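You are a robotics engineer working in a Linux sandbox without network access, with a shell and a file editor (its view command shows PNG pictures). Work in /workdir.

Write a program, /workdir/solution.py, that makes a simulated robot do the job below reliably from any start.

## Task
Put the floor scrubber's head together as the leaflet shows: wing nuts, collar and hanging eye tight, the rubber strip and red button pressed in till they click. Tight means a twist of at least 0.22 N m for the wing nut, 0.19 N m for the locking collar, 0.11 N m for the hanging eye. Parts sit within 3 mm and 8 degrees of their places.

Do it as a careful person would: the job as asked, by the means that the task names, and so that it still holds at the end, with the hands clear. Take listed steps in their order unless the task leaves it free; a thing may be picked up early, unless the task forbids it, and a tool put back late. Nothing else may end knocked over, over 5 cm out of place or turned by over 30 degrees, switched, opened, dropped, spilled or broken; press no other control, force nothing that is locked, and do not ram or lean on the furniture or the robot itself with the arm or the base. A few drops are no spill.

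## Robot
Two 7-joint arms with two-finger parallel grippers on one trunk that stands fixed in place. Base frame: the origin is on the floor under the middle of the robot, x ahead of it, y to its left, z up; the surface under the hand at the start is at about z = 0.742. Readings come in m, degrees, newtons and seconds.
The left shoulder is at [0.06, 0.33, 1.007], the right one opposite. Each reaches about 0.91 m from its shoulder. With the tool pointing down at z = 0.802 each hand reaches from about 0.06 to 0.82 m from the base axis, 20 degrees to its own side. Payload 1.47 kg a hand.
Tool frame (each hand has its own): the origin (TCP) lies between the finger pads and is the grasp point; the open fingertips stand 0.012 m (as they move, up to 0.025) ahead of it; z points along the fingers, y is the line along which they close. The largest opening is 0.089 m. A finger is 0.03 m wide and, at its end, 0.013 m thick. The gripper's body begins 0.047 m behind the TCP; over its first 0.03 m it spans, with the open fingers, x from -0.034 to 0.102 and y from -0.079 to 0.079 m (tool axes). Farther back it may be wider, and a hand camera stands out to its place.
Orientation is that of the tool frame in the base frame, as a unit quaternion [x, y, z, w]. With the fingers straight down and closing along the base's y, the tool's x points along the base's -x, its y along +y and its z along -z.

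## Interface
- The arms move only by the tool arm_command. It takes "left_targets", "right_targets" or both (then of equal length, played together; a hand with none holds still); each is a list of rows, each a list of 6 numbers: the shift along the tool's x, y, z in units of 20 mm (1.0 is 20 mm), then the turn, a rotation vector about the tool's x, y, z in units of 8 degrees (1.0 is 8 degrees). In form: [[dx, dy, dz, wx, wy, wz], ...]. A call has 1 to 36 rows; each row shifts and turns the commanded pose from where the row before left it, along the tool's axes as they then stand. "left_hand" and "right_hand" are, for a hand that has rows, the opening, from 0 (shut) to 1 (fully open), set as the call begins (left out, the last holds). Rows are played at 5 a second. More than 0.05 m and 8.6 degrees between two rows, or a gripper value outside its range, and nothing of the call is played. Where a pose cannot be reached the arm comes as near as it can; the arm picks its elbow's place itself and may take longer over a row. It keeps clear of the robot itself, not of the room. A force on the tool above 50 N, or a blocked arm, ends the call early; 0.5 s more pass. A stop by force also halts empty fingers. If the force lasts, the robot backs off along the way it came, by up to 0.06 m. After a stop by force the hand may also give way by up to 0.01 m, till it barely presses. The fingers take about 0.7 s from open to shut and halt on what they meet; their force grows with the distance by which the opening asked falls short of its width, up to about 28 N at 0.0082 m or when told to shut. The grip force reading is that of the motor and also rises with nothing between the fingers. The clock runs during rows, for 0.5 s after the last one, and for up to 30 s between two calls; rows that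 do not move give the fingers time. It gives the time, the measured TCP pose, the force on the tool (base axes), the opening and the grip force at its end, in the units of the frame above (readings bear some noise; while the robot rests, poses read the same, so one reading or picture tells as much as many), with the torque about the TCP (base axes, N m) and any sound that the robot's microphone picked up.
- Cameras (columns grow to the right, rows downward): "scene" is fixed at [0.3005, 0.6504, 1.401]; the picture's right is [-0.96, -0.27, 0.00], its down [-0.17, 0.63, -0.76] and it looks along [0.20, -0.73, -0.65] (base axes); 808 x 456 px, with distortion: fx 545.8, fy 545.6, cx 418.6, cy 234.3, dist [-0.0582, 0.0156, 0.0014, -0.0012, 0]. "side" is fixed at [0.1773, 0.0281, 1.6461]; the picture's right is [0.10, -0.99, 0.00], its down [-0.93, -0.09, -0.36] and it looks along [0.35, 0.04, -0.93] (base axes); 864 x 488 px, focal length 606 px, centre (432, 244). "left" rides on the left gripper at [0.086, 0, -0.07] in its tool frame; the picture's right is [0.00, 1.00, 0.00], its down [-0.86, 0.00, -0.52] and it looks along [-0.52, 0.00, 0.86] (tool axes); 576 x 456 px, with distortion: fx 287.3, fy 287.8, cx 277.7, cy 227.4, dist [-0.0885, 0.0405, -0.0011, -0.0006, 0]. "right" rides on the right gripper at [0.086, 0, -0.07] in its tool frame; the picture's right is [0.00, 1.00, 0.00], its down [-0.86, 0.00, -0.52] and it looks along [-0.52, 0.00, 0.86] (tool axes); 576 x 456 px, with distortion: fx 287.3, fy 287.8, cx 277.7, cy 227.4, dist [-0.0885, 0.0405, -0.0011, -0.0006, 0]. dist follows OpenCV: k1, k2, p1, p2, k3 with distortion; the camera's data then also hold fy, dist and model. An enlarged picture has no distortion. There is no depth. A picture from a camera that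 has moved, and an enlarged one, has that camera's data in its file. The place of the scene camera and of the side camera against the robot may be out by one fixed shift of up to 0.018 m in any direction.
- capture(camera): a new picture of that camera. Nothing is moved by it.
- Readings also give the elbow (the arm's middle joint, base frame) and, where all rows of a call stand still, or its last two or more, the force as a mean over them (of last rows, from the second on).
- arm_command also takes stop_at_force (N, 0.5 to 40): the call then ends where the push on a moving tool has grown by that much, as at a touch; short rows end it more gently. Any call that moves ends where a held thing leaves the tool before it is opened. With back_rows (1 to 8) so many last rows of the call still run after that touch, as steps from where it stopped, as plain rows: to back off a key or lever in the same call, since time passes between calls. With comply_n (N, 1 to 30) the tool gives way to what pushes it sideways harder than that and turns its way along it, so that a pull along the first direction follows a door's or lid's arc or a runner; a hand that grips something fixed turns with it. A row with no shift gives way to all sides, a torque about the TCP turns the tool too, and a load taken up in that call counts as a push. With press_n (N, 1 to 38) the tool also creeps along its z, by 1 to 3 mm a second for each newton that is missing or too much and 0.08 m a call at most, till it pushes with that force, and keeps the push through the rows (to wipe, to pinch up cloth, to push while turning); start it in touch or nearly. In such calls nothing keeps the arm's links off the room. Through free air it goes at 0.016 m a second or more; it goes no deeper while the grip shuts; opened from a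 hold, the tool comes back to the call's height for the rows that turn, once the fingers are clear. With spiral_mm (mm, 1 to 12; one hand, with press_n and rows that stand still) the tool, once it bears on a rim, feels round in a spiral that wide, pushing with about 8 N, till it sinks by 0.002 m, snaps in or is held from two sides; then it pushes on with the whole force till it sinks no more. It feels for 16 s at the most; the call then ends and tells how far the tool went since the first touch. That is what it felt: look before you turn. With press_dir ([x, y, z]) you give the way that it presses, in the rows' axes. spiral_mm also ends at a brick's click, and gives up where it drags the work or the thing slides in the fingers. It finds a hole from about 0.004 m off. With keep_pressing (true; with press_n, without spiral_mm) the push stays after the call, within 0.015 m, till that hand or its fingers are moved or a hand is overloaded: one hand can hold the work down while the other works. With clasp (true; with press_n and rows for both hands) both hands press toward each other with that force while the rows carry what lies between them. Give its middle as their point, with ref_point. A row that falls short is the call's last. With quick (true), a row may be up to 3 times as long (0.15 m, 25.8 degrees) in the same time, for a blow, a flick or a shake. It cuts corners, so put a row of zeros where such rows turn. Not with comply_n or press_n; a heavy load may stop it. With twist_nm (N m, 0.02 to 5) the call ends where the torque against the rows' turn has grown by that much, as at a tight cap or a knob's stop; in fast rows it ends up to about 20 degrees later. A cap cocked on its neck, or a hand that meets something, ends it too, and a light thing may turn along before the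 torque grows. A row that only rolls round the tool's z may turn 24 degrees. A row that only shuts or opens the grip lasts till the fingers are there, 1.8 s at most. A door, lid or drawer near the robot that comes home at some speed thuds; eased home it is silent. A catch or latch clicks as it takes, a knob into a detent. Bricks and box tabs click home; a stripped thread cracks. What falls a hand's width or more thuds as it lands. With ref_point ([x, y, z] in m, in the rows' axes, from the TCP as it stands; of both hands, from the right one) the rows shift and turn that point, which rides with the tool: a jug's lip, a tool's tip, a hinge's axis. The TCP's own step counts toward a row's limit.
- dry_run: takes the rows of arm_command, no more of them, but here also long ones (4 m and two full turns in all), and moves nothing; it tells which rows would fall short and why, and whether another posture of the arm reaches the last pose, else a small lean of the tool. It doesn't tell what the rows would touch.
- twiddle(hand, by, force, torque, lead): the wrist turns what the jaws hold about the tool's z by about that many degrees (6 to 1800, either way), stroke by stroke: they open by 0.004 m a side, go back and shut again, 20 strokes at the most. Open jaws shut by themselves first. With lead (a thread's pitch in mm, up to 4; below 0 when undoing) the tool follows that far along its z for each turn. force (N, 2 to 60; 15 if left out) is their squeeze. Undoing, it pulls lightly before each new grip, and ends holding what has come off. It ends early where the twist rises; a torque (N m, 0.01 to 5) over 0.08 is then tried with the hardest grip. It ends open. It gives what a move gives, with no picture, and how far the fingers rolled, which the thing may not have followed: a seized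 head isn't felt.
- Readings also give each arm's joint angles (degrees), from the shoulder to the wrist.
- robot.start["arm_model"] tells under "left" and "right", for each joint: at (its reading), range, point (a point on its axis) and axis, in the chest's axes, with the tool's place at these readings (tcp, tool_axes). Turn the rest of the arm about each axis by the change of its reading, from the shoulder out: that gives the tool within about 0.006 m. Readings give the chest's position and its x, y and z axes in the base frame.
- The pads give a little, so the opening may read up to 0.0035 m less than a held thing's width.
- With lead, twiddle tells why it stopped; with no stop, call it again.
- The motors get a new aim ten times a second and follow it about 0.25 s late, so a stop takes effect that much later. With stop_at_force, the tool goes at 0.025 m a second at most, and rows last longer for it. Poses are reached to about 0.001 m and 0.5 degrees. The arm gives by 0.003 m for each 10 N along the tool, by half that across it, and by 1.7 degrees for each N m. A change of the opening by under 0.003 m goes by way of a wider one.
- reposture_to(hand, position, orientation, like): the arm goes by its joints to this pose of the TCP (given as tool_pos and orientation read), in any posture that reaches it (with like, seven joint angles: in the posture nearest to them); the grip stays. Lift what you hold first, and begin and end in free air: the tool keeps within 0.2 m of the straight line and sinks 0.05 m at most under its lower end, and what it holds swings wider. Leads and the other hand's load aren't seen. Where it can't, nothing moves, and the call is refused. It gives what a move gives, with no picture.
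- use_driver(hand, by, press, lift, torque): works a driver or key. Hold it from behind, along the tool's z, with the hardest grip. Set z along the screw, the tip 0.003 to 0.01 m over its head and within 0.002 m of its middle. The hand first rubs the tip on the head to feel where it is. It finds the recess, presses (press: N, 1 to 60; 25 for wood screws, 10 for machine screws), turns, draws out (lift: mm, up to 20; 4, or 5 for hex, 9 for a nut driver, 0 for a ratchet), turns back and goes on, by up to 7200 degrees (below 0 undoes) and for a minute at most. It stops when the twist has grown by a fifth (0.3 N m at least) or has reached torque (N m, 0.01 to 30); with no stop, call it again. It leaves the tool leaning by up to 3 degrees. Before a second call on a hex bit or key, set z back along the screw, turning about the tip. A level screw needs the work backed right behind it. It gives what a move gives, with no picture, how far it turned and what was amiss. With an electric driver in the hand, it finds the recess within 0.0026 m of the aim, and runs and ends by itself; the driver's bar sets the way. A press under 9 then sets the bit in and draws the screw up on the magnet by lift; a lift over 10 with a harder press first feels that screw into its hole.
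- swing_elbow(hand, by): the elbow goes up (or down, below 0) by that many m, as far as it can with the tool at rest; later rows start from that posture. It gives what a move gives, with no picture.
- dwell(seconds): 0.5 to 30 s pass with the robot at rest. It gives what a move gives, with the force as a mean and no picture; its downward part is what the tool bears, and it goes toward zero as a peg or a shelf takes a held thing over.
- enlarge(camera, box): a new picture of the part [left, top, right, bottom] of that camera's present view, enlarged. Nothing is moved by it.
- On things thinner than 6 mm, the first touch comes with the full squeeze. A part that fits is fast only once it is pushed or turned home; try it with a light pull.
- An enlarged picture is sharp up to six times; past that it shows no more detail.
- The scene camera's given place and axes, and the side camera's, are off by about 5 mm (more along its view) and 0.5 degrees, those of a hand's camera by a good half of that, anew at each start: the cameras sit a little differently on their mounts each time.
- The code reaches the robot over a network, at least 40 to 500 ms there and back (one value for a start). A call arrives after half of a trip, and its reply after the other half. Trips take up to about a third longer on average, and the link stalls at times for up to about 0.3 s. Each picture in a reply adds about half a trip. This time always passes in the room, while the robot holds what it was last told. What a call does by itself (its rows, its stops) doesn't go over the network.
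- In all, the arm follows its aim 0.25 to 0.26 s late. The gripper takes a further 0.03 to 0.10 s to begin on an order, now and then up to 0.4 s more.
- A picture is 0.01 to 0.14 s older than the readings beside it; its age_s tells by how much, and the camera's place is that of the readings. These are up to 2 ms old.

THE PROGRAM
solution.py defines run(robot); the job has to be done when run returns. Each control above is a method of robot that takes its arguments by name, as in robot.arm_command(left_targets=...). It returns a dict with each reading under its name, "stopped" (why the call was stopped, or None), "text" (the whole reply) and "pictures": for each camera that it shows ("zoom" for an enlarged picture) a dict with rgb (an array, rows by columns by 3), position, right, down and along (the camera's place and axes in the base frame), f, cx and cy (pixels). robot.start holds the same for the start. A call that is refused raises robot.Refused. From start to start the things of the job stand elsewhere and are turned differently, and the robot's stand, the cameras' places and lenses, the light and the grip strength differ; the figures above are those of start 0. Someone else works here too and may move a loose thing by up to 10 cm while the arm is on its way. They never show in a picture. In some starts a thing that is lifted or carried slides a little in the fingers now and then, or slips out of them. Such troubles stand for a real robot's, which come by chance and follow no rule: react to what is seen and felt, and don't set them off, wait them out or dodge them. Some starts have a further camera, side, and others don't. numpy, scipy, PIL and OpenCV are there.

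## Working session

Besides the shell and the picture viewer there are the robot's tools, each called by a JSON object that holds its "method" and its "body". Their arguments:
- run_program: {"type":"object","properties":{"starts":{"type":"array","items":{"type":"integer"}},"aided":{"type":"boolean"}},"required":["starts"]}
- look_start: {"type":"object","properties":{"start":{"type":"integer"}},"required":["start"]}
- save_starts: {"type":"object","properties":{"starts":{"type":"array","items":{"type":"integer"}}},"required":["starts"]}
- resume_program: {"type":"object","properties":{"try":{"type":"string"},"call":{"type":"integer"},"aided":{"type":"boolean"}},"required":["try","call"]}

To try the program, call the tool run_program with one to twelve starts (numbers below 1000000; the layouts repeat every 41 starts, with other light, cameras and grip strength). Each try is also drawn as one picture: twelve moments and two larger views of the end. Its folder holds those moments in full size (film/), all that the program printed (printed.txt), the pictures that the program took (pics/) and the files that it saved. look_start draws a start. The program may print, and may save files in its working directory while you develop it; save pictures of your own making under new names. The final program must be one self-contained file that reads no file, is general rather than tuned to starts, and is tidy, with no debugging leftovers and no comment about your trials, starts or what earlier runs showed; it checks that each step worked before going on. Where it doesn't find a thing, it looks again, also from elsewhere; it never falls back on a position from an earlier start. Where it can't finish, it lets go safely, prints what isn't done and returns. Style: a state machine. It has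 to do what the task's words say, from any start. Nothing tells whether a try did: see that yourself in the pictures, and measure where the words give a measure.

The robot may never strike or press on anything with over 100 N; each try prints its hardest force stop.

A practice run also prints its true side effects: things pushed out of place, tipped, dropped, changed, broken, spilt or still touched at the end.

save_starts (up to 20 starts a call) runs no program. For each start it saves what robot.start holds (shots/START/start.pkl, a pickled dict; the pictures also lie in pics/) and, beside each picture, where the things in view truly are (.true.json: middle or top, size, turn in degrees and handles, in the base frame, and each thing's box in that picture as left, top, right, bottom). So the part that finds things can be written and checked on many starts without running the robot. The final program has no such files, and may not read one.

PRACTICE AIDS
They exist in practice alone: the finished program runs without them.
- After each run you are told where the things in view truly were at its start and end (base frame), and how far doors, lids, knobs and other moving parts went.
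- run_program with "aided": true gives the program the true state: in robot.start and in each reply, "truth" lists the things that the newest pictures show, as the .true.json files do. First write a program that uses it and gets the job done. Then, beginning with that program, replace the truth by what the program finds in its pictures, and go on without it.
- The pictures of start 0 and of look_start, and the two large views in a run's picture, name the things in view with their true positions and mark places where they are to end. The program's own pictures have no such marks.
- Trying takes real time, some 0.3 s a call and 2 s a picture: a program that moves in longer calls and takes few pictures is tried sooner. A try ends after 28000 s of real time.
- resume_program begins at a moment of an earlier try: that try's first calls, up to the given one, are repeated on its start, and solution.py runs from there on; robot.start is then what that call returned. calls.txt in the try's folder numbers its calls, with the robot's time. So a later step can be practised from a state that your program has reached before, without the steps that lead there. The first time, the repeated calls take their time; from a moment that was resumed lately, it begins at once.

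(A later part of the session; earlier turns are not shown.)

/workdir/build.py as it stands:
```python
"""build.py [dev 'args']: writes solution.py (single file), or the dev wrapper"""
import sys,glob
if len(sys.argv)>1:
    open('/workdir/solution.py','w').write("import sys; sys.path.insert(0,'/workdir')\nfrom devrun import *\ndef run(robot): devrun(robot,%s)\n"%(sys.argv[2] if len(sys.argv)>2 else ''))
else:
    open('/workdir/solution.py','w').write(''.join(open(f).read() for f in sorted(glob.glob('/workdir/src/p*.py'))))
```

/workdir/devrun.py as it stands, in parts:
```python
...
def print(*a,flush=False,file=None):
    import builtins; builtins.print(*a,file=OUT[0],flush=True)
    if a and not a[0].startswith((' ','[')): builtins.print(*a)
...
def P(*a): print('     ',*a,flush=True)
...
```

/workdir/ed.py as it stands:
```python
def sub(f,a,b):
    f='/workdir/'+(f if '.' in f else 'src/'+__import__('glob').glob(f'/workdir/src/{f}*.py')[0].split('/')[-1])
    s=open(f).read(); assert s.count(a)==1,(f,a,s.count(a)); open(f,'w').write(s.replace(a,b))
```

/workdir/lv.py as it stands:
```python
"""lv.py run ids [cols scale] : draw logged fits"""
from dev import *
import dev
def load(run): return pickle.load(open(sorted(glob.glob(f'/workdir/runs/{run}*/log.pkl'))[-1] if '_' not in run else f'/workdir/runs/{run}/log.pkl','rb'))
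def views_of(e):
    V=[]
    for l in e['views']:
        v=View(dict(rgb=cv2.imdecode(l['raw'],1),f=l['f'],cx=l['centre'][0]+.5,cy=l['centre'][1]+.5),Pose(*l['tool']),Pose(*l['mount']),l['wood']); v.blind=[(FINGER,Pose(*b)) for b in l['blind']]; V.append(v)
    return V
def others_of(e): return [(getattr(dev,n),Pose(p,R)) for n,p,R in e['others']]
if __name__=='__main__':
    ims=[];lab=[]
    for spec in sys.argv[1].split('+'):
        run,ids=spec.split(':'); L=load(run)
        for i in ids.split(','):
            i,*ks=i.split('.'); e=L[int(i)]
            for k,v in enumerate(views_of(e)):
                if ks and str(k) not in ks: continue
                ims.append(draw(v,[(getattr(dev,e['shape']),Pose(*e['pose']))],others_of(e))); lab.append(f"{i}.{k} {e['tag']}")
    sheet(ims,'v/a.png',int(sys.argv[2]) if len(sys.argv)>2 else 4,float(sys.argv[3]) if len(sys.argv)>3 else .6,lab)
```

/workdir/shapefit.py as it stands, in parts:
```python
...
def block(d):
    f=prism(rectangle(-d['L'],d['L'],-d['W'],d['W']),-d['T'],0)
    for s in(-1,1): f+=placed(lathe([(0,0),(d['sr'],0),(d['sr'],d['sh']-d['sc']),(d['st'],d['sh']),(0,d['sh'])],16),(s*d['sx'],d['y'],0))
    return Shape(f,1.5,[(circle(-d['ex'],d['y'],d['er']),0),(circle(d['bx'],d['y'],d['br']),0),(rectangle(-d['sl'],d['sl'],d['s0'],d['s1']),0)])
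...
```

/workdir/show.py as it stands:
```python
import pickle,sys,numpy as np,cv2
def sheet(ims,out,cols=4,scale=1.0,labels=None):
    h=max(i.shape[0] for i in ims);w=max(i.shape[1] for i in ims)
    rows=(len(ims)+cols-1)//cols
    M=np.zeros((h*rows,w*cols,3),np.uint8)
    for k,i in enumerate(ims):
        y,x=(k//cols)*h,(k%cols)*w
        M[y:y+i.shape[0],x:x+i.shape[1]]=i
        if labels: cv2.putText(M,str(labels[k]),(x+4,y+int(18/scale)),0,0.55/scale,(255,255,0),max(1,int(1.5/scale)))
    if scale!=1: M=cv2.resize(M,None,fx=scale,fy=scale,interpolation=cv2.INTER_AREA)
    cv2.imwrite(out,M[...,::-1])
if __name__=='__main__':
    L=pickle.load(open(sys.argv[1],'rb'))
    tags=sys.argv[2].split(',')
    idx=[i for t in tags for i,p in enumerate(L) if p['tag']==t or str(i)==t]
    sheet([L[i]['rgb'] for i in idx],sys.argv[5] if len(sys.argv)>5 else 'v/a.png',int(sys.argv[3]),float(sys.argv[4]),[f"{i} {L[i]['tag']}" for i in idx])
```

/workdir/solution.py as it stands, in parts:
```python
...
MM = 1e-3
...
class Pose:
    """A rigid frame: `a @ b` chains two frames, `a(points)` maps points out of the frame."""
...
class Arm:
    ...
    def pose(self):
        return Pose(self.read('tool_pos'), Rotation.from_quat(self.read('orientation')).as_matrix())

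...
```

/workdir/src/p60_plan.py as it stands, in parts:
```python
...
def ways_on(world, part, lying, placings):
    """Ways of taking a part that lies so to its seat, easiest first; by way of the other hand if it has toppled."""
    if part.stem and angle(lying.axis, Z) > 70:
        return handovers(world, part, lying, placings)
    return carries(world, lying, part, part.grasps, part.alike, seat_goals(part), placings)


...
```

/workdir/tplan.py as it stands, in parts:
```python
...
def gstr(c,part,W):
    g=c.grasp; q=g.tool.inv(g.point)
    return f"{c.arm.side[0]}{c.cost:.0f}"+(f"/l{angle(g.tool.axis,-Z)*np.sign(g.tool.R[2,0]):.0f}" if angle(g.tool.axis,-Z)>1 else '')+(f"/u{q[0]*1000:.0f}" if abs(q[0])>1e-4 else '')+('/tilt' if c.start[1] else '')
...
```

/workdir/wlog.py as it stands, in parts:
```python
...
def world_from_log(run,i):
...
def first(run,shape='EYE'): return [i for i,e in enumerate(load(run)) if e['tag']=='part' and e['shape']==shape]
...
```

```bash
cd /workdir && export OMP_NUM_THREADS=1 OPENBLAS_NUM_THREADS=1; cat > ts.py <<'E'
from wlog import *
import dev
for run in sys.argv[1:]:
    W,p=world_from_log(run,first(run,'STRIP')[-1])
    out=[]
    for sh in (4,8):
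        t=time.time()
        dev.STRIP_SHORT=sh; w=next(ways_on(W,p,p.lying,{}),None); out.append(w and gstr(w,p,W)+' x%.0f z%.0f s%d'%(w.grasp.point[0]*1000,w.grasp.point[2]*1000,w.goal.side)); out.append(round(time.time()-t))
    print(run,W.block.p,out,flush=True)
E
(timeout 55 python ts.py 042_start94 042_start82 042_start46 042_start140 > /tmp/a.txt 2>&1 & timeout 55 python ts.py 042_start54 042_start64 042_start91 042_start109 > /tmp/b.txt 2>&1; wait); cat /tmp/a.txt /tmp/b.txt; for r in runs/042_start*; do grep -A1 -h "PICK rubber" $r/dev.txt | tail -1;  grep -B1 -h "PICK rubber" $r/dev.txt | head -2| cut -c1-50 | tr '\n' ' '; done
```

```text
042_start94 [0.68 0.1  0.8 ] ['l10/u-5 x-36 z24 s-1', 4, 'l12/u-5 x-36 z24 s-1', 5]
042_start82 [0.59 0.03 0.8 ] ['l7/u-5 x-36 z24 s1', 2, 'l8/u-5 x-36 z24 s1', 4]
042_start46 [0.58 0.   0.8 ] ['l7/u-5 x-36 z24 s1', 2, 'l9/u-5 x-36 z24 s1', 4]
042_start140 [0.64 0.1  0.8 ] ['l8/u-5 x-36 z24 s1', 3, 'l9/u-5 x-36 z24 s1', 3]
042_start54 [0.68 0.1  0.8 ] ['l10/u-5 x-36 z24 s1', 5, 'l11/u-5 x-36 z24 s1', 5]
042_start64 [0.64 0.01 0.8 ] ['l9/u-5 x-36 z24 s1', 4, 'l12 x-43 z24 s1', 11]
042_start91 [0.59 0.08 0.8 ] ['l5/u-5 x-36 z24 s1', 1, 'l5/u-5 x-36 z24 s1', 1]
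042_start109 [ 0.59 -0.08  0.8 ] ['l8/l8/u-5 x-36 z24 s1', 6, 'r8/u-5 x-36 z24 s-1', 4]
      left cost 7.7 w6.0 point in tool [-5.    0.   20.17] lean 8 picklean 8 spin 113 (180, 0) side 1
[1436s real 3095 sim 1442 c652] PLAN rubber strip [1436s real 3105 sim 1442 c653] PICK rubber strip       left cost 7.9 w6.0 point in tool [-5.    0.   22.17] lean 0 picklean 0 spin -74 (0, 0) side 1
[1244s real 3010 sim 1290 c667] PLAN rubber strip [1244s real 3018 sim 1290 c668] PICK rubber strip       left cost 6.5 w6.0 point in tool [-5.    0.   20.17] lean 0 picklean 0 spin -65 (0, 0) side 1
[1427s real 3150 sim 1381 c691] PLAN rubber strip [1427s real 3156 sim 1381 c692] PICK rubber strip       left cost 9.6 w6.0 point in tool [-5.    0.   22.17] lean 0 picklean 0 spin 98 (180, 0) side 1
[1581s real 3285 sim 1572 c671] PLAN rubber strip [1581s real 3299 sim 1572 c672] PICK rubber strip       left cost 9.4 w6.0 point in tool [-5.    0.   22.17] lean 0 picklean 0 spin 107 (180, 0) side 1
[1295s real 2638 sim 1356 c620] PLAN rubber strip [1295s real 2651 sim 1356 c621] PICK rubber strip       left cost 6.6 w6.0 point in tool [-5.    0.   20.17] lean 0 picklean 0 spin 104 (180, 0) side 1
[1305s real 2951 sim 1329 c613] PLAN rubber strip [1305s real 2957 sim 1329 c614] PICK rubber strip       left cost 5.1 w6.0 point in tool [-5.    0.   20.17] lean 0 picklean 0 spin 104 (180, 0) side 1
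[1256s real 2714 sim 1314 c658] PLAN rubber strip [1256s real 2717 sim 1314 c659] PICK rubber strip       left cost 10.4 w6.0 point in tool [-5.    0.   22.17] lean 0 picklean 0 spin 98 (180, 0) side -1
[1116s real 2504 sim 1219 c599] PLAN rubber strip [1116s real 2511 sim 1219 c600] PICK rubber strip 
```

```bash
cd /workdir && python - <<'E'
from ed import sub
sub('p50','6, 10, -1.0, 8','6, 10, -1.0, 7')
E
cat >> devrun.py <<'E'
def skew(j):
    f=j.insert_strip; n=[0]
    def g():
        arm=j.way.arm; b=j.world.first_block.p
        e=0 if n[0] else 10.5 if b[0]>.64 else -9 if b[1]>.1 else 0
        n[0]+=1; P('injected',e); arm.load=arm.load._replace(pose=arm.load.pose@Pose(e*MM*X)); return f()
    j.insert_strip=g
E
python build.py dev 'only=[6,7],setup=skew'; cat solution.py; awk 'length>120 {print FILENAME": "FNR": "length}' src/*.py
```

```text
import sys; sys.path.insert(0,'/workdir')
from devrun import *
def run(robot): devrun(robot,only=[6,7],setup=skew)
```

{"method": "run_program", "body": {"starts": [35,37,38,39], "aided": true}}

```text
start 35: the program ran to its end; ended at 1535 s after 459 calls; force stops 0; side effects: none; picture: runs/045_start35/film.png
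truly, at the start (base frame, m): scrubber block middle [0.652, 0.108, 0.78], turned -87.0 degrees; socket plate middle [0.575, 0.229, 0.766], turned -89.0 degrees; collet middle [0.584, -0.056, 0.755], turned -7.0 degrees; wing nut middle [0.625, 0.323, 0.754], turned 89.0 degrees; wing nut middle [0.574, 0.117, 0.754], turned 10.0 degrees; locking collar middle [0.55, 0.053, 0.755], turned -127.0 degrees; rubber strip middle [0.71, 0.19, 0.76], turned -90.0 degrees; colour button middle [0.678, -0.155, 0.749], turned 168.0 degrees; hanging eye middle [0.631, -0.054, 0.763], turned 173.0 degrees; rail post middle [0.465, -0.188, 0.827], turned -90.0 degrees; rail post middle [0.465, -0.248, 0.827], turned -90.0 degrees; short peg middle [0.375, -0.188, 0.782], turned -90.0 degrees; short peg middle [0.375, -0.245, 0.782], turned -90.0 degrees; short peg middle [0.31, -0.188, 0.782], turned -90.0 degrees; short peg middle [0.31, -0.245, 0.782], turned -90.0 degrees; drainer frame middle [0.375, -0.45, 0.76], turned -90.0 degrees
truly, at the end (base frame, m): scrubber block middle [0.652, 0.108, 0.78], turned -87.0 degrees; socket plate middle [0.575, 0.229, 0.766], turned -89.0 degrees; collet middle [0.584, -0.056, 0.755], turned -7.0 degrees; wing nut middle [0.625, 0.323, 0.754], turned 89.0 degrees; wing nut middle [0.574, 0.117, 0.754], turned 10.0 degrees; locking collar middle [0.55, 0.053, 0.755], turned -127.0 degrees; rubber strip middle [0.71, 0.19, 0.76], turned -90.0 degrees; colour button middle [0.586, 0.025, 0.753], turned -45.0 degrees; hanging eye middle [0.631, -0.054, 0.763], turned 173.0 degrees; cross handle middle [0.612, 0.565, 0.888], turned -90.0 degrees; chrome shroud middle [0.612, 0.565, 0.855], turned -90.0 degrees; brass headgear middle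 [0.612, 0.565, 0.863], turned -90.0 degrees; tap stand middle [0.61, 0.565, 0.793], turned -90.0 degrees; plate drainer leaflet middle [0.739, -0.45, 0.873], turned -90.0 degrees; cloth rail middle [0.53, -0.45, 0.759], turned -90.0 degrees; new washer middle [0.575, 0.43, 0.757], turned -90.0 degrees
red button, plan: it cannot be brought into a better position
red button, plan: it cannot be brought into a better position
red button, plan: it cannot be brought into a better position
red button, plan: it cannot be brought into a better position
red button, plan: it cannot be brought into a better position
red button, plan: it cannot be brought into a better position
red button, plan: it cannot be brought into a better position
red button, plan: it cannot be brought into a better position
red button, plan: it cannot be brought into a better position
red button, plan: it cannot be brought into a better position
Not done: red button, rubber strip

start 37: the program ran to its end; ended at 420 s after 198 calls; force stops 0; side effects: none; picture: runs/045_start37/film.png
truly, at the start (base frame, m): scrubber block middle [0.601, 0.069, 0.78], turned -85.0 degrees; socket plate middle [0.477, 0.246, 0.766], turned 94.0 degrees; collet middle [0.644, 0.375, 0.755], turned 162.0 degrees; wing nut middle [0.463, 0.112, 0.754], turned 68.0 degrees; wing nut middle [0.536, -0.13, 0.75], turned -123.0 degrees; locking collar middle [0.509, 0.018, 0.755], turned -88.0 degrees; rubber strip middle [0.66, 0.19, 0.76], turned -90.0 degrees; colour button middle [0.489, -0.147, 0.751], turned -169.0 degrees; hanging eye middle [0.514, -0.052, 0.763], turned -18.0 degrees; rail post middle [0.415, -0.188, 0.827], turned -90.0 degrees; rail post middle [0.415, -0.248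, 0.827], turned -90.0 degrees; new washer middle [0.525, 0.43, 0.757], turned -90.0 degrees; cross handle middle [0.562, 0.565, 0.888], turned -90.0 degrees; short peg middle [0.325, -0.188, 0.782], turned -90.0 degrees; chrome shroud middle [0.562, 0.565, 0.855], turned -90.0 degrees; brass headgear middle [0.562, 0.565, 0.863], turned -90.0 degrees
truly, at the end (base frame, m): scrubber block middle [0.601, 0.062, 0.78], turned -86.0 degrees; socket plate middle [0.477, 0.246, 0.766], turned 94.0 degrees; collet middle [0.644, 0.375, 0.755], turned 162.0 degrees; wing nut middle [0.463, 0.112, 0.754], turned 68.0 degrees; wing nut middle [0.536, -0.13, 0.75], turned -123.0 degrees; locking collar middle [0.509, 0.018, 0.755], turned -88.0 degrees; rubber strip middle [0.622, 0.063, 0.802], turned 94.0 degrees; colour button middle [0.603, -0.057, 0.797], turned 81.0 degrees; hanging eye middle [0.514, -0.052, 0.763], turned -18.0 degrees; cross handle middle [0.562, 0.565, 0.888], turned -90.0 degrees; chrome shroud middle [0.562, 0.565, 0.855], turned -90.0 degrees; brass headgear middle [0.562, 0.565, 0.863], turned -90.0 degrees; plate drainer leaflet middle [0.689, -0.45, 0.873], turned -90.0 degrees; tap stand middle [0.56, 0.565, 0.793], turned -90.0 degrees; cloth rail middle [0.48, -0.45, 0.759], turned -90.0 degrees; new washer middle [0.525, 0.43, 0.757], turned -90.0 degrees
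The scrubber head is put together.

start 38: the program ran to its end; ended at 894 s after 356 calls; force stops 0; side effects: none; picture: runs/045_start38/film.png
truly, at the start (base frame, m): scrubber block middle [0.591, 0.131, 0.78], turned -89.0 degrees; socket plate middle [0.498, 0.286, 0.766], turned -91.0 degrees; collet middle [0.555, 0.411, 0.755], turned 29.0 degrees; wing nut middle [0.643, 0.459, 0.754], turned 48.0 degrees; wing nut middle [0.512, 0.171, 0.754], turned -89.0 degrees; locking collar middle [0.474, 0.09, 0.755], turned -7.0 degrees; rubber strip middle [0.66, 0.24, 0.76], turned -90.0 degrees; colour button middle [0.605, -0.104, 0.749], turned -78.0 degrees; hanging eye middle [0.527, 0.081, 0.763], turned 145.0 degrees; rail post middle [0.415, -0.138, 0.827], turned -90.0 degrees; rail post middle [0.415, -0.198, 0.827], turned -90.0 degrees; short peg middle [0.325, -0.138, 0.782], turned -90.0 degrees; cross handle middle [0.562, 0.615, 0.888], turned -90.0 degrees; short peg middle [0.26, -0.138, 0.782], turned -90.0 degrees; short peg middle [0.325, -0.195, 0.782], turned -90.0 degrees; chrome shroud middle [0.562, 0.615, 0.855], turned -90.0 degrees
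truly, at the end (base frame, m): scrubber block middle [0.591, 0.131, 0.78], turned -89.0 degrees; socket plate middle [0.498, 0.286, 0.766], turned -91.0 degrees; collet middle [0.555, 0.411, 0.755], turned 29.0 degrees; wing nut middle [0.643, 0.459, 0.754], turned 48.0 degrees; wing nut middle [0.512, 0.171, 0.754], turned -89.0 degrees; locking collar middle [0.474, 0.09, 0.755], turned -7.0 degrees; rubber strip middle [0.66, 0.24, 0.76], turned -90.0 degrees; colour button middle [0.446, -0.25, 0.753], turned -37.0 degrees; hanging eye middle [0.527, 0.081, 0.763], turned 145.0 degrees; cross handle middle [0.562, 0.615, 0.888], turned -90.0 degrees; chrome shroud middle [0.562, 0.615, 0.855], turned -90.0 degrees; plate drainer leaflet middle [0.689, -0.4, 0.873], turned -90.0 degrees; tap stand middle [0.56, 0.615, 0.793], turned -90.0 degrees; new washer middle [0.525, 0.48, 0.757], turned -90.0 degrees; cloth rail middle [0.48, -0.4, 0.759], turned -90.0 degrees; spare tap leaflet middle [0.785, 0.615, 0.873], turned -90.0 degrees
red button, look: it is not where it was seen
red button, look: it was not seen
red button, look: it was not seen
red button, look: it was not seen
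red button, look: it was not seen
red button, look: it was not seen
red button, look: it was not seen
red button, look: it was not seen
red button, look: it was not seen
red button, look: it was not seen
Not done: red button, rubber strip

start 39: the program ran to its end; ended at 793 s after 374 calls; force stops 0; side effects: none; picture: runs/045_start39/film.png
truly, at the start (base frame, m): scrubber block middle [0.696, 0.174, 0.78], turned -90.0 degrees; socket plate middle [0.615, 0.259, 0.766], turned -92.0 degrees; collet middle [0.681, 0.441, 0.755], turned 152.0 degrees; wing nut middle [0.719, 0.378, 0.754], turned 157.0 degrees; wing nut middle [0.76, 0.033, 0.754], turned 114.0 degrees; locking collar middle [0.616, 0.064, 0.755], turned 61.0 degrees; rubber strip middle [0.76, 0.24, 0.76], turned -90.0 degrees; colour button middle [0.732, -0.018, 0.753], turned 90.0 degrees; hanging eye middle [0.688, -0.04, 0.763], turned -54.0 degrees; rail post middle [0.515, -0.138, 0.827], turned -90.0 degrees; rail post middle [0.515, -0.198, 0.827], turned -90.0 degrees; short peg middle [0.425, -0.138, 0.782], turned -90.0 degrees; short peg middle [0.425, -0.195, 0.782], turned -90.0 degrees; short peg middle [0.36, -0.138, 0.782], turned -90.0 degrees; short peg middle [0.36, -0.195, 0.782], turned -90.0 degrees; drainer frame middle [0.425, -0.4, 0.76], turned -90.0 degrees
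truly, at the end (base frame, m): scrubber block middle [0.698, 0.166, 0.78], turned -88.0 degrees; socket plate middle [0.615, 0.259, 0.766], turned -92.0 degrees; collet middle [0.681, 0.441, 0.755], turned 152.0 degrees; wing nut middle [0.719, 0.378, 0.754], turned 157.0 degrees; wing nut middle [0.76, 0.033, 0.754], turned 114.0 degrees; locking collar middle [0.616, 0.064, 0.755], turned 61.0 degrees; rubber strip middle [0.719, 0.166, 0.802], turned -88.0 degrees; colour button middle [0.694, 0.047, 0.797], turned 110.0 degrees; hanging eye middle [0.688, -0.04, 0.763], turned -54.0 degrees; cross handle middle [0.662, 0.615, 0.888], turned -90.0 degrees; chrome shroud middle [0.662, 0.615, 0.855], turned -90.0 degrees; new washer middle [0.625, 0.48, 0.757], turned -90.0 degrees; tap stand middle [0.66, 0.615, 0.793], turned -90.0 degrees; cloth rail middle [0.58, -0.4, 0.759], turned -90.0 degrees; plate drainer leaflet middle [0.789, -0.4, 0.873], turned -90.0 degrees; drainer frame middle [0.425, -0.4, 0.76], turned -90.0 degrees
rubber strip, check: it does not sit in its seat
rubber strip, check: it does not sit in its seat
rubber strip, check: it is not fully home
rubber strip, check: it is not fully home
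The scrubber head is put together.
```

```bash
cd /workdir; for s in 35 38 37; do echo "=== $s"; awk '/^\[/{on=($0~/red button/)} on' runs/045_start$s/dev.txt | grep -vE "BLOCK #|mount|BOARD|wing nut|collet|collar|plate|eye|strip|reposture|survey block" | cut -c1-190 | head -$([ $s = 35 ] && echo 75 || echo 48); done
```

```text
=== 35
[118s real 305 sim 67 c47] LOOK red button
      part #10 q0.72 [ 677.87 -155.42  758.36] yaw 7.3 tilt 180.0 err[-0.13 -0.42  0.36] tt180
[166s real 325 sim 83 c53] PLAN red button
[166s real 350 sim 83 c54] PICK red button
      right cost 20.6 w10.0 point in tool [-12.5    0.    22.35] lean 164 picklean 16 spin 80 (270, 0) SET_DOWN 0
      feel 3 free off [-0.3   0.39  0.54] F [ 0.5 -0.3 -0.5] 
      feel 2.5 free off [-0.1   0.39 -0.26] F [1.5 0.  0. ] 
      grip w 9.8 ff 28.0
      hand #11 q0.41 d[-0.16 -0.04 -0.02] r[ 2.53  3.69 -0.83] err[-0.49  0.53  0.3 ] tt179
[200s real 365 sim 93 c62] SET_DOWN red button
      feel 3 free off [ 0.16 -0.91 -0.19] F [-0.1  0.  -0.6] 
      feel 2 TOUCH off [ 0.   -0.14  6.81] F [0.2 0.1 0.6] 
[220s real 379 sim 107 c68] LOOK red button
      part #12 q0.63 [581.57  36.79 753.23] yaw 21.7 tilt 90.0 err[-0.1   0.43  0.23] tt90
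[229s real 389 sim 112 c72] PLAN red button
[265s real 438 sim 124 c74] PICK red button
      left cost 10.8 w18.0 point in tool [-9.  0. 20.] lean -90 picklean 0 spin 51 (0, 0) SET_DOWN 0
      feel 3 free off [0.11 0.8  0.94] F [-0.3  0.6  0.2] 
      feel 2.5 free off [-0.09  0.9   0.84] F [0.9 0.4 1.1] 
      grip w 17.8 ff 27.7
      hand #13 q0.58 d[-0.04 -0.43 -0.04] r[ 0.69  0.18 -0.88] err[0.23 1.11 0.31] tt91
[280s real 447 sim 132 c81] SET_DOWN red button
      feel 3 free off [-0.82 -0.24 -0.17] F [-0.3 -0.2  0.1] 
      feel 2 TOUCH off [-0.21 -0.63  6.03] F [0.4 0.4 0.5] 
[294s real 455 sim 140 c87] LOOK red button
      part #14 q0.67 [592.58  31.45 752.69] yaw -44.4 tilt 90.0 err[ 0.28  0.01 -0.31] tt90
[302s real 463 sim 145 c91] PLAN red button
[302s real 511 sim 145 c92] PICK red button
      left cost 9.1 w18.0 point in tool [ 5.  0. 20.] lean 90 picklean 0 spin -14 (0, 0) SET_DOWN 0
      feel 3 free off [0.34 0.28 0.15] F [-0.1  0.2  0.3] 
      feel 2.5 free off [0.24 0.88 0.45] F [-0.7  0.   0.1] 
      grip w 18.1 ff 27.6
      hand #15 q0.55 d[-0.24 -0.32 -0.29] r[-1.8  -0.2  -0.21] err[ 0.28  0.33 -0.36] tt89
[347s real 520 sim 153 c99] SET_DOWN red button
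      feel 3 free off [-0.25 -0.82  0.01] F [-0.6 -0.1  1.3] 
      feel 2 TOUCH off [-0.8  -1.26  5.51] F [-0.3 -0.1  0.1] 
[360s real 528 sim 160 c105] LOOK red button
      part #16 q0.67 [591.92  31.1  752.71] yaw -45.2 tilt 90.0 err[-0.46 -0.24 -0.29] tt90
[367s real 536 sim 165 c109] PLAN red button
      left j [23.7 35.3  9.4 92.7 -6.8 52.6 80. ] p [576.7  14.7 822.6] aimgap 0.4 F [-0.1 -0.4  1.2]
      right j [-21.5  11.    0.6  91.5   0.   77.3  -0.3] p [ 559.9 -520.9 1039.2] aimgap 0.2 F [-0.4 -0.3 -0.5]
red button, plan: it cannot be brought into a better position
[367s real 589 sim 165 c110] RECOVER red button
[400s real 591 sim 166 c111] SURVEY red button
[439s real 653 sim 197 c136] SORT red button
      STRIP #17 q0.52 moved [ 0.18 -1.61] 0.13
      red button [591.45  31.54 752.8 ] yaw -44.7 tilt 90.0 err[-0.88  0.14 -0.2 ] tt90
[439s real 739 sim 197 c136] CHOOSE red button
[439s real 739 sim 197 c136] LOOK red button
      part #18 q0.66 [591.88  31.17 753.37] yaw -45.5 tilt 90.0 err[-0.54 -0.13  0.37] tt90
[482s real 756 sim 211 c140] PLAN red button
      left j [-25.9  10.8   5.8  91.6  -1.4  77.5   0.7] p [ 558.9  519.9 1040.9] aimgap 0.2 F [ 0.1 -0.2  0.1]
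      right j [-25.7  10.7   5.2  92.   -0.8  77.4   0.6] p [ 557.7 -521.1 1039.2] aimgap 0.1 F [ 0.8 -0.2 -0.4]
red button, plan: it cannot be brought into a better position
[517s real 808 sim 222 c142] RECOVER red button
[519s real 808 sim 223 c143] SURVEY red button
[565s real 867 sim 257 c174] SORT red button
      STRIP #19 q0.41 moved [-1.06 -1.37] -0.09
      red button [591.88  31.14 753.17] yaw -45.7 tilt 90.0 err[-0.56 -0.15  0.17] tt90
[565s real 968 sim 257 c174] CHOOSE red button
[565s real 968 sim 257 c174] LOOK red button
      part #20 q0.64 [591.93  31.16 753.23] yaw -45.2 tilt 90.0 err[-0.45 -0.18  0.23] tt90
[608s real 987 sim 272 c178] PLAN red button
      left j [-21.7  11.    0.9  91.3  -0.1  77.6  -0.2] p [ 560.1  519.8 1040.7] aimgap 0.3 F [-0.7  0.  -0.4]
      right j [-15.8  11.3  -5.6  91.1   1.   77.8  -0.8] p [ 560.  -519.9 1039.8] aimgap 0.0 F [-0.9 -0.5 -1.1]
red button, plan: it cannot be brought into a better position
[645s real 1054 sim 294 c182] RECOVER red button
[647s real 1055 sim 295 c183] SURVEY red button
[689s real 1137 sim 342 c212] SORT red button
      STRIP #21 q0.34 moved [-0.47 -2.34] 0.14
      red button [591.63  31.05 752.31] yaw -46.7 tilt 85.2 err[-0.9  -0.1   0.07] tt90
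[689s real 1239 sim 342 c212] CHOOSE red button
[689s real 1239 sim 342 c212] LOOK red button
      part #22 q0.64 [592.11  31.06 753.14] yaw -46.5 tilt 90.0 err[-0.42 -0.13  0.14] tt90
[731s real 1258 sim 357 c216] PLAN red button
=== 38
[109s real 319 sim 69 c49] LOOK red button
      part #10 q0.74 [ 605.12 -104.25  758.41] yaw 1.5 tilt 180.0 err[ 0.12 -0.25  0.41] tt180
[154s real 339 sim 85 c55] PLAN red button
[186s real 377 sim 96 c57] PICK red button
      left cost 12.1 w10.0 point in tool [-5.    0.   22.35] lean 164 picklean 16 spin -109 (330, 0) SET_DOWN 0
      feel 3 free off [ 0.27  1.05 -1.58] F [-0.2  0.1  0.8] 
      feel 2.5 free off [-1.03 -0.15  0.12] F [-0.7  0.7  0.4] 
      grip w 10.1 ff 27.8
      hand #11 q0.50 d[-2.04 -0.2   1.89] r[0.33 4.61 0.04] err[ 1.63  0.75 -1.27] tt179
[202s real 390 sim 105 c65] SET_DOWN red button
      feel 3 free off [-0.77 -0.88 -0.12] F [-0.2  0.2  0.4] 
      feel 2 TOUCH off [-2.69 -2.01  4.15] F [-0.3 -0.4  0.7] 
[216s real 400 sim 115 c70] LOOK red button
      part #12 q0.00 [515.55 117.88 756.17] yaw 81.7 tilt 101.1 err[ 76.73 362.74   1.44] tt180
      left j [ 23.5  10.3   0.2 137.2   2.1  17.5 -78.3] p [509.1 132.3 819.6] aimgap 0.6 F [-0.3 -0.5  0.3]
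      right j [-29.4  10.8   9.5  91.5  -1.9  77.8   1.1] p [ 558.  -521.  1041.9] aimgap 0.4 F [-0.7 -0.9 -0.1]
red button, look: it is not where it was seen
[231s real 412 sim 123 c76] RECOVER red button
[234s real 413 sim 124 c77] SURVEY red button
[266s real 459 sim 152 c103] SORT red button
      STRIP #13 q0.39 moved [0.58 4.35] -0.02
      red button NOT FOUND
[266s real 549 sim 152 c103] CHOOSE red button
[266s real 549 sim 152 c103] LOOK red button
      left j [-19.2  11.2  -1.9  91.    0.6  77.9  -0.4] p [ 560.   520.3 1040.1] aimgap 0.4 F [ 0.4 -0.1  0. ]
      right j [ 30.1  38.4  10.8  45.5 -10.5  92.   37.5] p [ 600.    31.6 1081. ] aimgap 0.1 F [ 0.3 -0.5  0.4]
red button, look: it was not seen
[266s real 549 sim 152 c103] RECOVER red button
[300s real 560 sim 163 c105] SURVEY red button
[338s real 617 sim 194 c133] SORT red button
      STRIP #14 q0.39 moved [-0.06  5.2 ] 0.23
      red button NOT FOUND
[338s real 710 sim 194 c133] CHOOSE red button
[338s real 710 sim 194 c133] LOOK red button
      left j [-18.   10.6  -2.9  92.1   0.3  77.3  -0.3] p [ 558.5  518.3 1039. ] aimgap 0.3 F [ 0.1 -0.3 -0.7]
      right j [30.1 24.5 -1.2 67.4 -2.3 83.  28.9] p [ 599.6  -41.1 1080. ] aimgap 0.1 F [-1.2 -0.2  0.8]
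red button, look: it was not seen
[338s real 710 sim 194 c133] RECOVER red button
[372s real 721 sim 205 c135] SURVEY red button
[412s real 777 sim 236 c166] SORT red button
      STRIP #15 q0.32 moved [0.58 4.93] -0.09
      red button NOT FOUND
[412s real 846 sim 236 c166] CHOOSE red button
[412s real 846 sim 236 c166] LOOK red button
      left j [-22.   11.1   1.3  91.2  -0.5  77.7   0.1] p [ 559.7  521.5 1040.5] aimgap 0.1 F [-0.4  0.  -0.1]
      right j [29.3 25.2  6.  66.1 -5.8 84.  34.8] p [ 578.8   -3.6 1080.6] aimgap 0.1 F [0.2 0.1 1.5]
red button, look: it was not seen
[412s real 846 sim 236 c166] RECOVER red button
=== 37
[109s real 323 sim 68 c49] LOOK red button
      part #11 q0.63 [ 488.17 -144.6   760.64] yaw -2.4 tilt 172.1 err[-0.36  1.25  0.73] tt161
[148s real 341 sim 82 c53] PLAN red button
[148s real 371 sim 82 c54] PICK red button
      left cost 15.1 w10.0 point in tool [-9.    0.   22.35] lean 161 picklean 20 spin 58 (345, 0) SET_DOWN 0
      feel 3 free off [ 0.66 -0.11  0.57] F [-0.2 -1.  -0.6] 
      feel 2.5 free off [ 0.12 -0.95 -0.38] F [ 0.  -0.8  0.2] 
      grip w 10.6 ff 27.6
      hand #12 q0.44 d[-1.73  0.03  2.29] r[-7.13  0.33  2.45] err[-2.16 -1.07 -1.53] tt165
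[185s real 384 sim 92 c62] SET_DOWN red button
      feel 3 free off [-0.3  -0.06  0.43] F [ 0.2 -0.6 -0.9] 
      feel 2 TOUCH off [-0.08  0.27  4.3 ] F [-0.2  1.   0.2] 
[201s real 397 sim 104 c68] LOOK red button
      part #13 q0.70 [514.24  77.78 748.05] yaw -176.6 tilt 60.6 err[-0.3  -0.39  0.47] tt61
[210s real 406 sim 109 c72] PLAN red button
[222s real 422 sim 114 c74] PICK red button
      right cost 15.1 w17.8 point in tool [-12.5   0.   21.5] lean 57 picklean 4 spin 50 (90, 0) CARRY 0
      feel 3 free off [-0.44  0.76 -0.38] F [-0.1 -0.4  0. ] 
      feel 2.5 free off [ 0.46 -0.44  1.02] F [ 0.   0.6 -1. ] 
      grip w 18.1 ff 27.3
      hand #14 q0.58 d[-0.32  0.1  -0.28] r[0.24 5.6  0.37] err[ 0.35  0.7  -0.73] tt61
[242s real 432 sim 124 c83] CARRY red button
      hand #16 q0.64 d[0.02 0.29 0.35] r[-4.06  2.88 -4.87] err[0.93 1.63 0.69] tt6
[245s real 440 sim 129 c88] INSERT red button
      feel 2 TOUCH off [0.65 0.41 7.59] F [0.4 0.5 1.4] held [-0.16  0.67 -0.45] yaw 0.1 tilt 0.3
      hand #18 q0.59 d[0.02 0.03 0.07] r[0.63 0.37 0.7 ] err[0.88 1.39 0.19] tt10
      feel 2 TOUCH off [-0.18  0.36  7.17] F [0.6 0.4 2. ] held [-0.49 -0.09 -0.8 ] yaw -0.1 tilt 0.2
      hand #19 q0.62 d[-0.02 -0.02  0.03] r[ 0.27 -0.17  0.31] err[ 0.86  1.51 -0.24] tt10
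      feel 2 TOUCH off [0.67 0.15 7.46] F [-0.3  1.1  0.3] held [-0.15  1.07 -0.52] yaw 0.1 tilt 0.1
      hand #20 q0.62 d[-0.03 -0.01  0.02] r[ 0.11 -0.19  0.13] err[0.85 1.35 0.06] tt10
      feel 2 TOUCH off [ 0.34 -0.59  7.75] F [-1.5  0.9  2. ] held [ 0.97 -0.23 -0.25] yaw 0.0 tilt 0.1
      hand #22 q0.62 d[-0.03 -0.01  0.01] r[0.09 0.02 0.1 ] err[ 0.46  1.41 -0.17] tt10
      feel 2 TOUCH off [-0.45  0.41  1.61] F [0.6 0.2 0.3] held [-1.24 -0.25 -6.36] yaw -0.4 tilt 0.2
[276s real 472 sim 157 c114] CHECK red button
      seated #25 q0.78 [-0.13 -0.17 -7.63] yaw 0.0 tilt 1.4 err[ 0.23 -0.12 -0.63] tt0
[290s real 484 sim 166 c124] PRESS red button
      !! right arm_command stopped in row 13 (right hand): the force on the tool changed by as much as was asked; the commanded pose now lies on the row's line, as far along as  ['heard: sna
      feel 10 TOUCH off [ 0.15 -0.3   6.34] F [ 0.3 -0.4  1.2] 
[300s real 490 sim 171 c128] CHECK red button
      seated #28 q0.67 [ 0.5  -0.63 -8.91] yaw 0.0 tilt 0.2 err[-0.09  0.2  -0.91] tt0
[308s real 500 sim 178 c136] CHOOSE red button
```

```bash
cd /workdir && awk '/^\[/{on=($0~/rubber strip/)} on' runs/045_start39/dev.txt | grep -vE "BLOCK #|mount|BOARD|wing nut|collet|collar|plate|eye|reposture|survey block" | cut -c1-170
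```

```text
[249s real 407 sim 143 c90] LOOK rubber strip
      part #20 q0.34 [759.95 240.25 744.  ] yaw 90.1 tilt 0.0 err[-0.05  0.25  0.  ] tt0
[261s real 423 sim 153 c98] PLAN rubber strip
[261s real 426 sim 153 c99] PICK rubber strip
      left cost 8.3 w6.0 point in tool [ 0.    0.   22.17] lean 0 picklean 0 spin 95 (180, 0) CARRY 1
      feel 3 free off [-0.1   0.46 -0.19] F [ 0.1 -0.8 -0.4] 
      feel 2.5 free off [-0.    0.66 -0.69] F [ 0.5  0.6 -0.3] 
      grip w 5.8 ff 21.0
      hand #21 q0.43 d[0.19 0.32 0.  ] r[ 0.26  0.   -0.05] err[ 0.18 -0.41 -0.63] tt1
[286s real 439 sim 164 c110] CARRY rubber strip
      hand #23 q0.39 d[ 0.51 -0.01  0.  ] r[ 0.11 -0.    0.01] err[0.01 0.37 2.12] tt2
      injected 10.5
[294s real 452 sim 176 c117] INSERT_STRIP rubber strip
      feel 2 TOUCH off [ 0.35 -0.27  6.78] F [-0.6  0.2  0. ] held [ 6.18 -1.85  9.81] yaw -0.3 tilt 11.6
      feel 7 TOUCH off [ 0.4   1.75 14.04] F [0.5 0.8 1.4] held [-4.94 -0.34 -2.15] yaw 0.1 tilt 0.4
      hand #25 q0.19 d[0.17 0.05 0.  ] r[ 0.02 -0.   -0.04] err[-0.35 10.85  2.71] tt3
      feel 2 TOUCH off [0.47 0.38 6.18] F [ 0.4 -0.1  0.5] held [ 6.77 -1.82  9.12] yaw -0.2 tilt 11.5
      feel 7 TOUCH off [ 0.46 -0.21 16.78] F [ 0.4 -0.2  2.6] held [-6.28 -0.12  1.24] yaw 0.3 tilt 0.6
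      hand #27 q0.10 d[0.22 0.1  0.  ] r[ 0.03  0.   -0.04] err[-0.14  9.24  1.74] tt4
      feel 2 TOUCH off [-0.17  0.6   8.79] F [-1.1  0.7 -0.1] held [ 6.83 -1.33 11.54] yaw -0.1 tilt 11.6
      feel 7 TOUCH off [ 1.47  1.   12.12] F [-0.1  0.7  0.6] held [-5.7  -1.42 -4.08] yaw -0.0 tilt 0.3
[368s real 512 sim 232 c151] CHECK rubber strip
      seated #30 q0.17 [ 0.83 -0.01 -5.39] yaw -180.0 tilt 2.9 err[ 0.56 15.96 -0.41] tt3
      left j [18.9 46.3 -5.7 64.2  4.5 69.6 58.7] p [707.4 149.8 878.4] aimgap 0.6 F [0.4 0.6 0. ]
      right j [-11.2  11.9 -10.7  90.2   2.1  78.2  -1.2] p [ 563.3 -519.1 1041.7] aimgap 0.1 F [-0.2  0.  -0.4]
rubber strip, check: it does not sit in its seat
[379s real 525 sim 241 c159] RECOVER rubber strip
[384s real 526 sim 242 c160] CHOOSE rubber strip
[384s real 526 sim 242 c160] LOOK rubber strip
      part #31 q0.18 [716.95 171.31 790.62] yaw 90.3 tilt 3.5 err[ 0.77 15.29 -0.41] tt3
[394s real 546 sim 250 c168] PLAN rubber strip
[394s real 548 sim 250 c169] PICK rubber strip
      left cost 1.6 w6.0 point in tool [ 0.    0.   20.17] lean 0 picklean 4 spin 101 (180, 0) CARRY 1
      feel 3 free off [-0.48 -0.58  0.84] F [-0.6  0.3  0.4] 
      feel 2.5 free off [ 0.26 -0.08 -0.56] F [ 0.6 -0.8 -0.3] 
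      grip w 6.0 ff 20.4
      hand #32 q0.15 d[-0.27  0.41  0.  ] r[-0.01 -0.   -0.04] err[ 0.15 14.79 -0.06] tt3
[422s real 563 sim 264 c181] CARRY rubber strip
      hand #34 q0.22 d[-0.3  -0.06  0.  ] r[-0.06  0.    0.01] err[ -0.64 -13.58   2.17] tt3
      injected 0
[430s real 576 sim 275 c188] INSERT_STRIP rubber strip
      feel 2 TOUCH off [-0.93 -0.28  0.24] F [-1.2  0.  -1.2] held [ 6.02 -0.29  3.06] yaw 0.0 tilt 11.4
      feel 7 TOUCH off [ 0.46  0.59 14.63] F [-0.4  0.6  0.6] held [-5.53 -0.25 -0.94] yaw 0.1 tilt 0.7
      hand #36 q0.18 d[-0.77  0.59  0.  ] r[ 0.08  0.   -0.38] err[  0.47 -13.17   4.15] tt3
      feel 2 TOUCH off [-0.6   0.1  13.31] F [-0.7 -0.2 -1. ] held [ 6.43 -0.78 16.17] yaw -0.1 tilt 11.5
      feel 7 TOUCH off [0.82 1.02 8.54] F [-0.8  0.6  0.5] held [-5.32 -0.35 -7.3 ] yaw 0.3 tilt 0.3
[479s real 612 sim 309 c209] CHECK rubber strip
      seated #39 q0.18 [-0.81 -0.41 -6.66] yaw 179.9 tilt 2.8 err[-0.19 -8.53 -1.67] tt3
      left j [19.3 46.3 -6.2 64.4  5.1 69.2 58.4] p [708.2 148.9 877.9] aimgap 0.6 F [-0.1  0.1  0.4]
      right j [-11.2  11.9 -10.7  90.2   2.1  78.2  -1.2] p [ 563.3 -519.1 1041.7] aimgap 0.1 F [ 0.1 -0.5 -0.3]
rubber strip, check: it does not sit in its seat
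[490s real 626 sim 318 c217] RECOVER rubber strip
[495s real 627 sim 319 c218] CHOOSE rubber strip
[495s real 627 sim 319 c218] LOOK rubber strip
      part #40 q0.24 [714.51 172.28 788.88] yaw 92.4 tilt 11.4 err[-0.22 -5.82 -2.44] tt3
[505s real 647 sim 327 c226] PLAN rubber strip
[505s real 650 sim 327 c228] PICK rubber strip
      left cost 4.1 w6.0 point in tool [ 0.    0.   20.17] lean 8 picklean 19 spin -72 (0, 0) CARRY 1
      feel 3 free off [-0.23  0.02  1.05] F [-0.1  1.4 -0.6] 
      feel 2.5 free off [-0.5   0.53 -0.16] F [ 0.6 -0.1 -0.5] 
      grip w 6.1 ff 20.1
      hand #41 q0.10 d[-0.03  0.42 -0.  ] r[ 0.07 -0.    0.12] err[-1.01 -5.93 -3.01] tt6
[528s real 662 sim 338 c239] CARRY rubber strip
      hand #43 q0.24 d[ 1.12 -0.    0.16] r[ 0.    0.   -0.01] err[ 0.08 -6.75 -4.5 ] tt13
      injected 0
[532s real 672 sim 346 c246] INSERT_STRIP rubber strip
      feel 2 TOUCH off [ 0.56  0.13 18.82] F [0.1 0.  0.5] held [ 6.48 -1.89 21.73] yaw -0.0 tilt 11.6
      feel 7 TOUCH off [0.55 1.4  8.37] F [ 2.2  0.8 -0.9] held [-5.14 -0.22 -7.64] yaw 0.2 tilt 0.0
[556s real 684 sim 359 c254] CHECK rubber strip
      seated #46 q0.22 [-0.65 -0.98 -7.77] yaw 180.0 tilt 2.5 err[-1.23 -2.74 -2.78] tt3
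[566s real 696 sim 366 c262] PRESS rubber strip
      feel 10 TOUCH off [ 0.97 -0.25 13.54] F [ 0.7 -0.1  1.1] 
      feel 10 free off [ 2.43 -0.28  9.74] F [-0.3  0.6  9.7] 
      feel 25 free off [ 4.77 -0.45 18.34] F [-2.1  0.3 22.8] 
      feel 25 free off [ 6.13  0.32 15.74] F [-2.3  2.3 19.5] 
[617s real 722 sim 390 c281] CHECK rubber strip
      seated #49 q0.21 [-0.78 -1.49 -7.34] yaw -179.7 tilt 2.0 err[-0.92 -1.77 -2.35] tt3
      left j [19.6 46.3 -7.  64.   5.4 70.  58.2] p [707.6 150.5 880.8] aimgap 0.6 F [-0.8  0.4  0.5]
      right j [-11.2  11.9 -10.7  90.2   2.1  78.2  -1.2] p [ 563.3 -519.1 1041.7] aimgap 0.1 F [-0.4 -0.4  0.5]
rubber strip, check: it is not fully home
[628s real 732 sim 399 c289] RECOVER rubber strip
[632s real 733 sim 400 c290] CHOOSE rubber strip
[632s real 733 sim 400 c290] CHECK rubber strip
      seated #52 q0.24 [-0.33  0.76 -4.07] yaw 179.9 tilt 2.8 err[ 0.79 -2.63  0.91] tt3
[645s real 749 sim 409 c298] PRESS rubber strip
      feel 10 TOUCH off [ 0.95 -0.05 13.74] F [ 0.3 -0.7  1.2] 
      feel 10 TOUCH off [-0.4  -0.48 10.24] F [ 0.2 -2.   1.1] 
      feel 25 free off [ 4.85  1.05 19.54] F [-2.9  0.7 24.6] 
      feel 25 free off [ 2.9  -0.58 15.64] F [-3.9  0.3 17.4] 
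[695s real 774 sim 432 c316] CHECK rubber strip
      seated #55 q0.35 [-1.34  0.6  -7.56] yaw 179.8 tilt 3.9 err[-0.51 -0.32 -2.6 ] tt3
      left j [19.6 46.9 -7.2 62.1  5.6 71.3 58.3] p [710.  150.1 885.5] aimgap 0.1 F [ 0.8 -0.1 -0.4]
      right j [-11.2  11.8 -10.7  90.2   2.1  78.2  -1.1] p [ 563.1 -519.1 1041.6] aimgap 0.2 F [-0.6 -0.3  0. ]
rubber strip, check: it is not fully home
[706s real 785 sim 440 c324] RECOVER rubber strip
[710s real 786 sim 441 c325] CHOOSE rubber strip
[710s real 786 sim 441 c325] LOOK rubber strip
      part #56 q0.43 [717.97 173.24 791.25] yaw 91.8 tilt 2.9 err[ 0.13 -0.56  0.23] tt3
[719s real 800 sim 449 c333] PLAN rubber strip
[719s real 803 sim 449 c337] PICK rubber strip
      left cost 3.2 w6.0 point in tool [ 0.    0.   20.17] lean 8 picklean 5 spin -72 (0, 0) CARRY 1
      feel 3 free off [ 0.4   0.17 -0.25] F [ 0.1 -0.2  0.1] 
      feel 2.5 free off [ 0.34  0.17 -0.85] F [ 0.2 -0.5 -0.1] 
      grip w 5.9 ff 19.7
      hand #57 q0.37 d[-0.34  0.25 -0.05] r[-0.02 -0.    0.01] err[-0.28  0.76 -0.41] tt3
[741s real 814 sim 459 c348] CARRY rubber strip
      hand #59 q0.38 d[0.46 0.03 0.06] r[ 0.01  0.   -0.  ] err[ 0.17 -0.35 -0.72] tt1
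      injected 0
[745s real 824 sim 467 c355] INSERT_STRIP rubber strip
      feel 2 TOUCH off [ 0.21 -0.05  6.54] F [-0.3  0.5  0.4] held [ 6.21 -1.62  9.37] yaw 0.0 tilt 11.6
      !! left arm_command stopped in row 12 (left hand): the force on the tool changed by as much as was asked; the commanded pose now lies on the row's line, as far alon
      feel 7 TOUCH off [0.92 0.49 5.78] F [-0.7  0.4 -0.3] held [ -5.91  -0.77 -10.11] yaw -0.3 tilt 0.3
[770s real 837 sim 481 c363] CHECK rubber strip
      seated #62 q0.30 [  0.28  -0.38 -11.76] yaw 179.6 tilt 1.0 err[-0.66 -0.14 -1.76] tt0
[781s real 851 sim 490 c371] CHOOSE rubber strip
[781s real 851 sim 490 c371] FINISH rubber strip
The scrubber head is put together.
      peak MB 283 cpu 218
```

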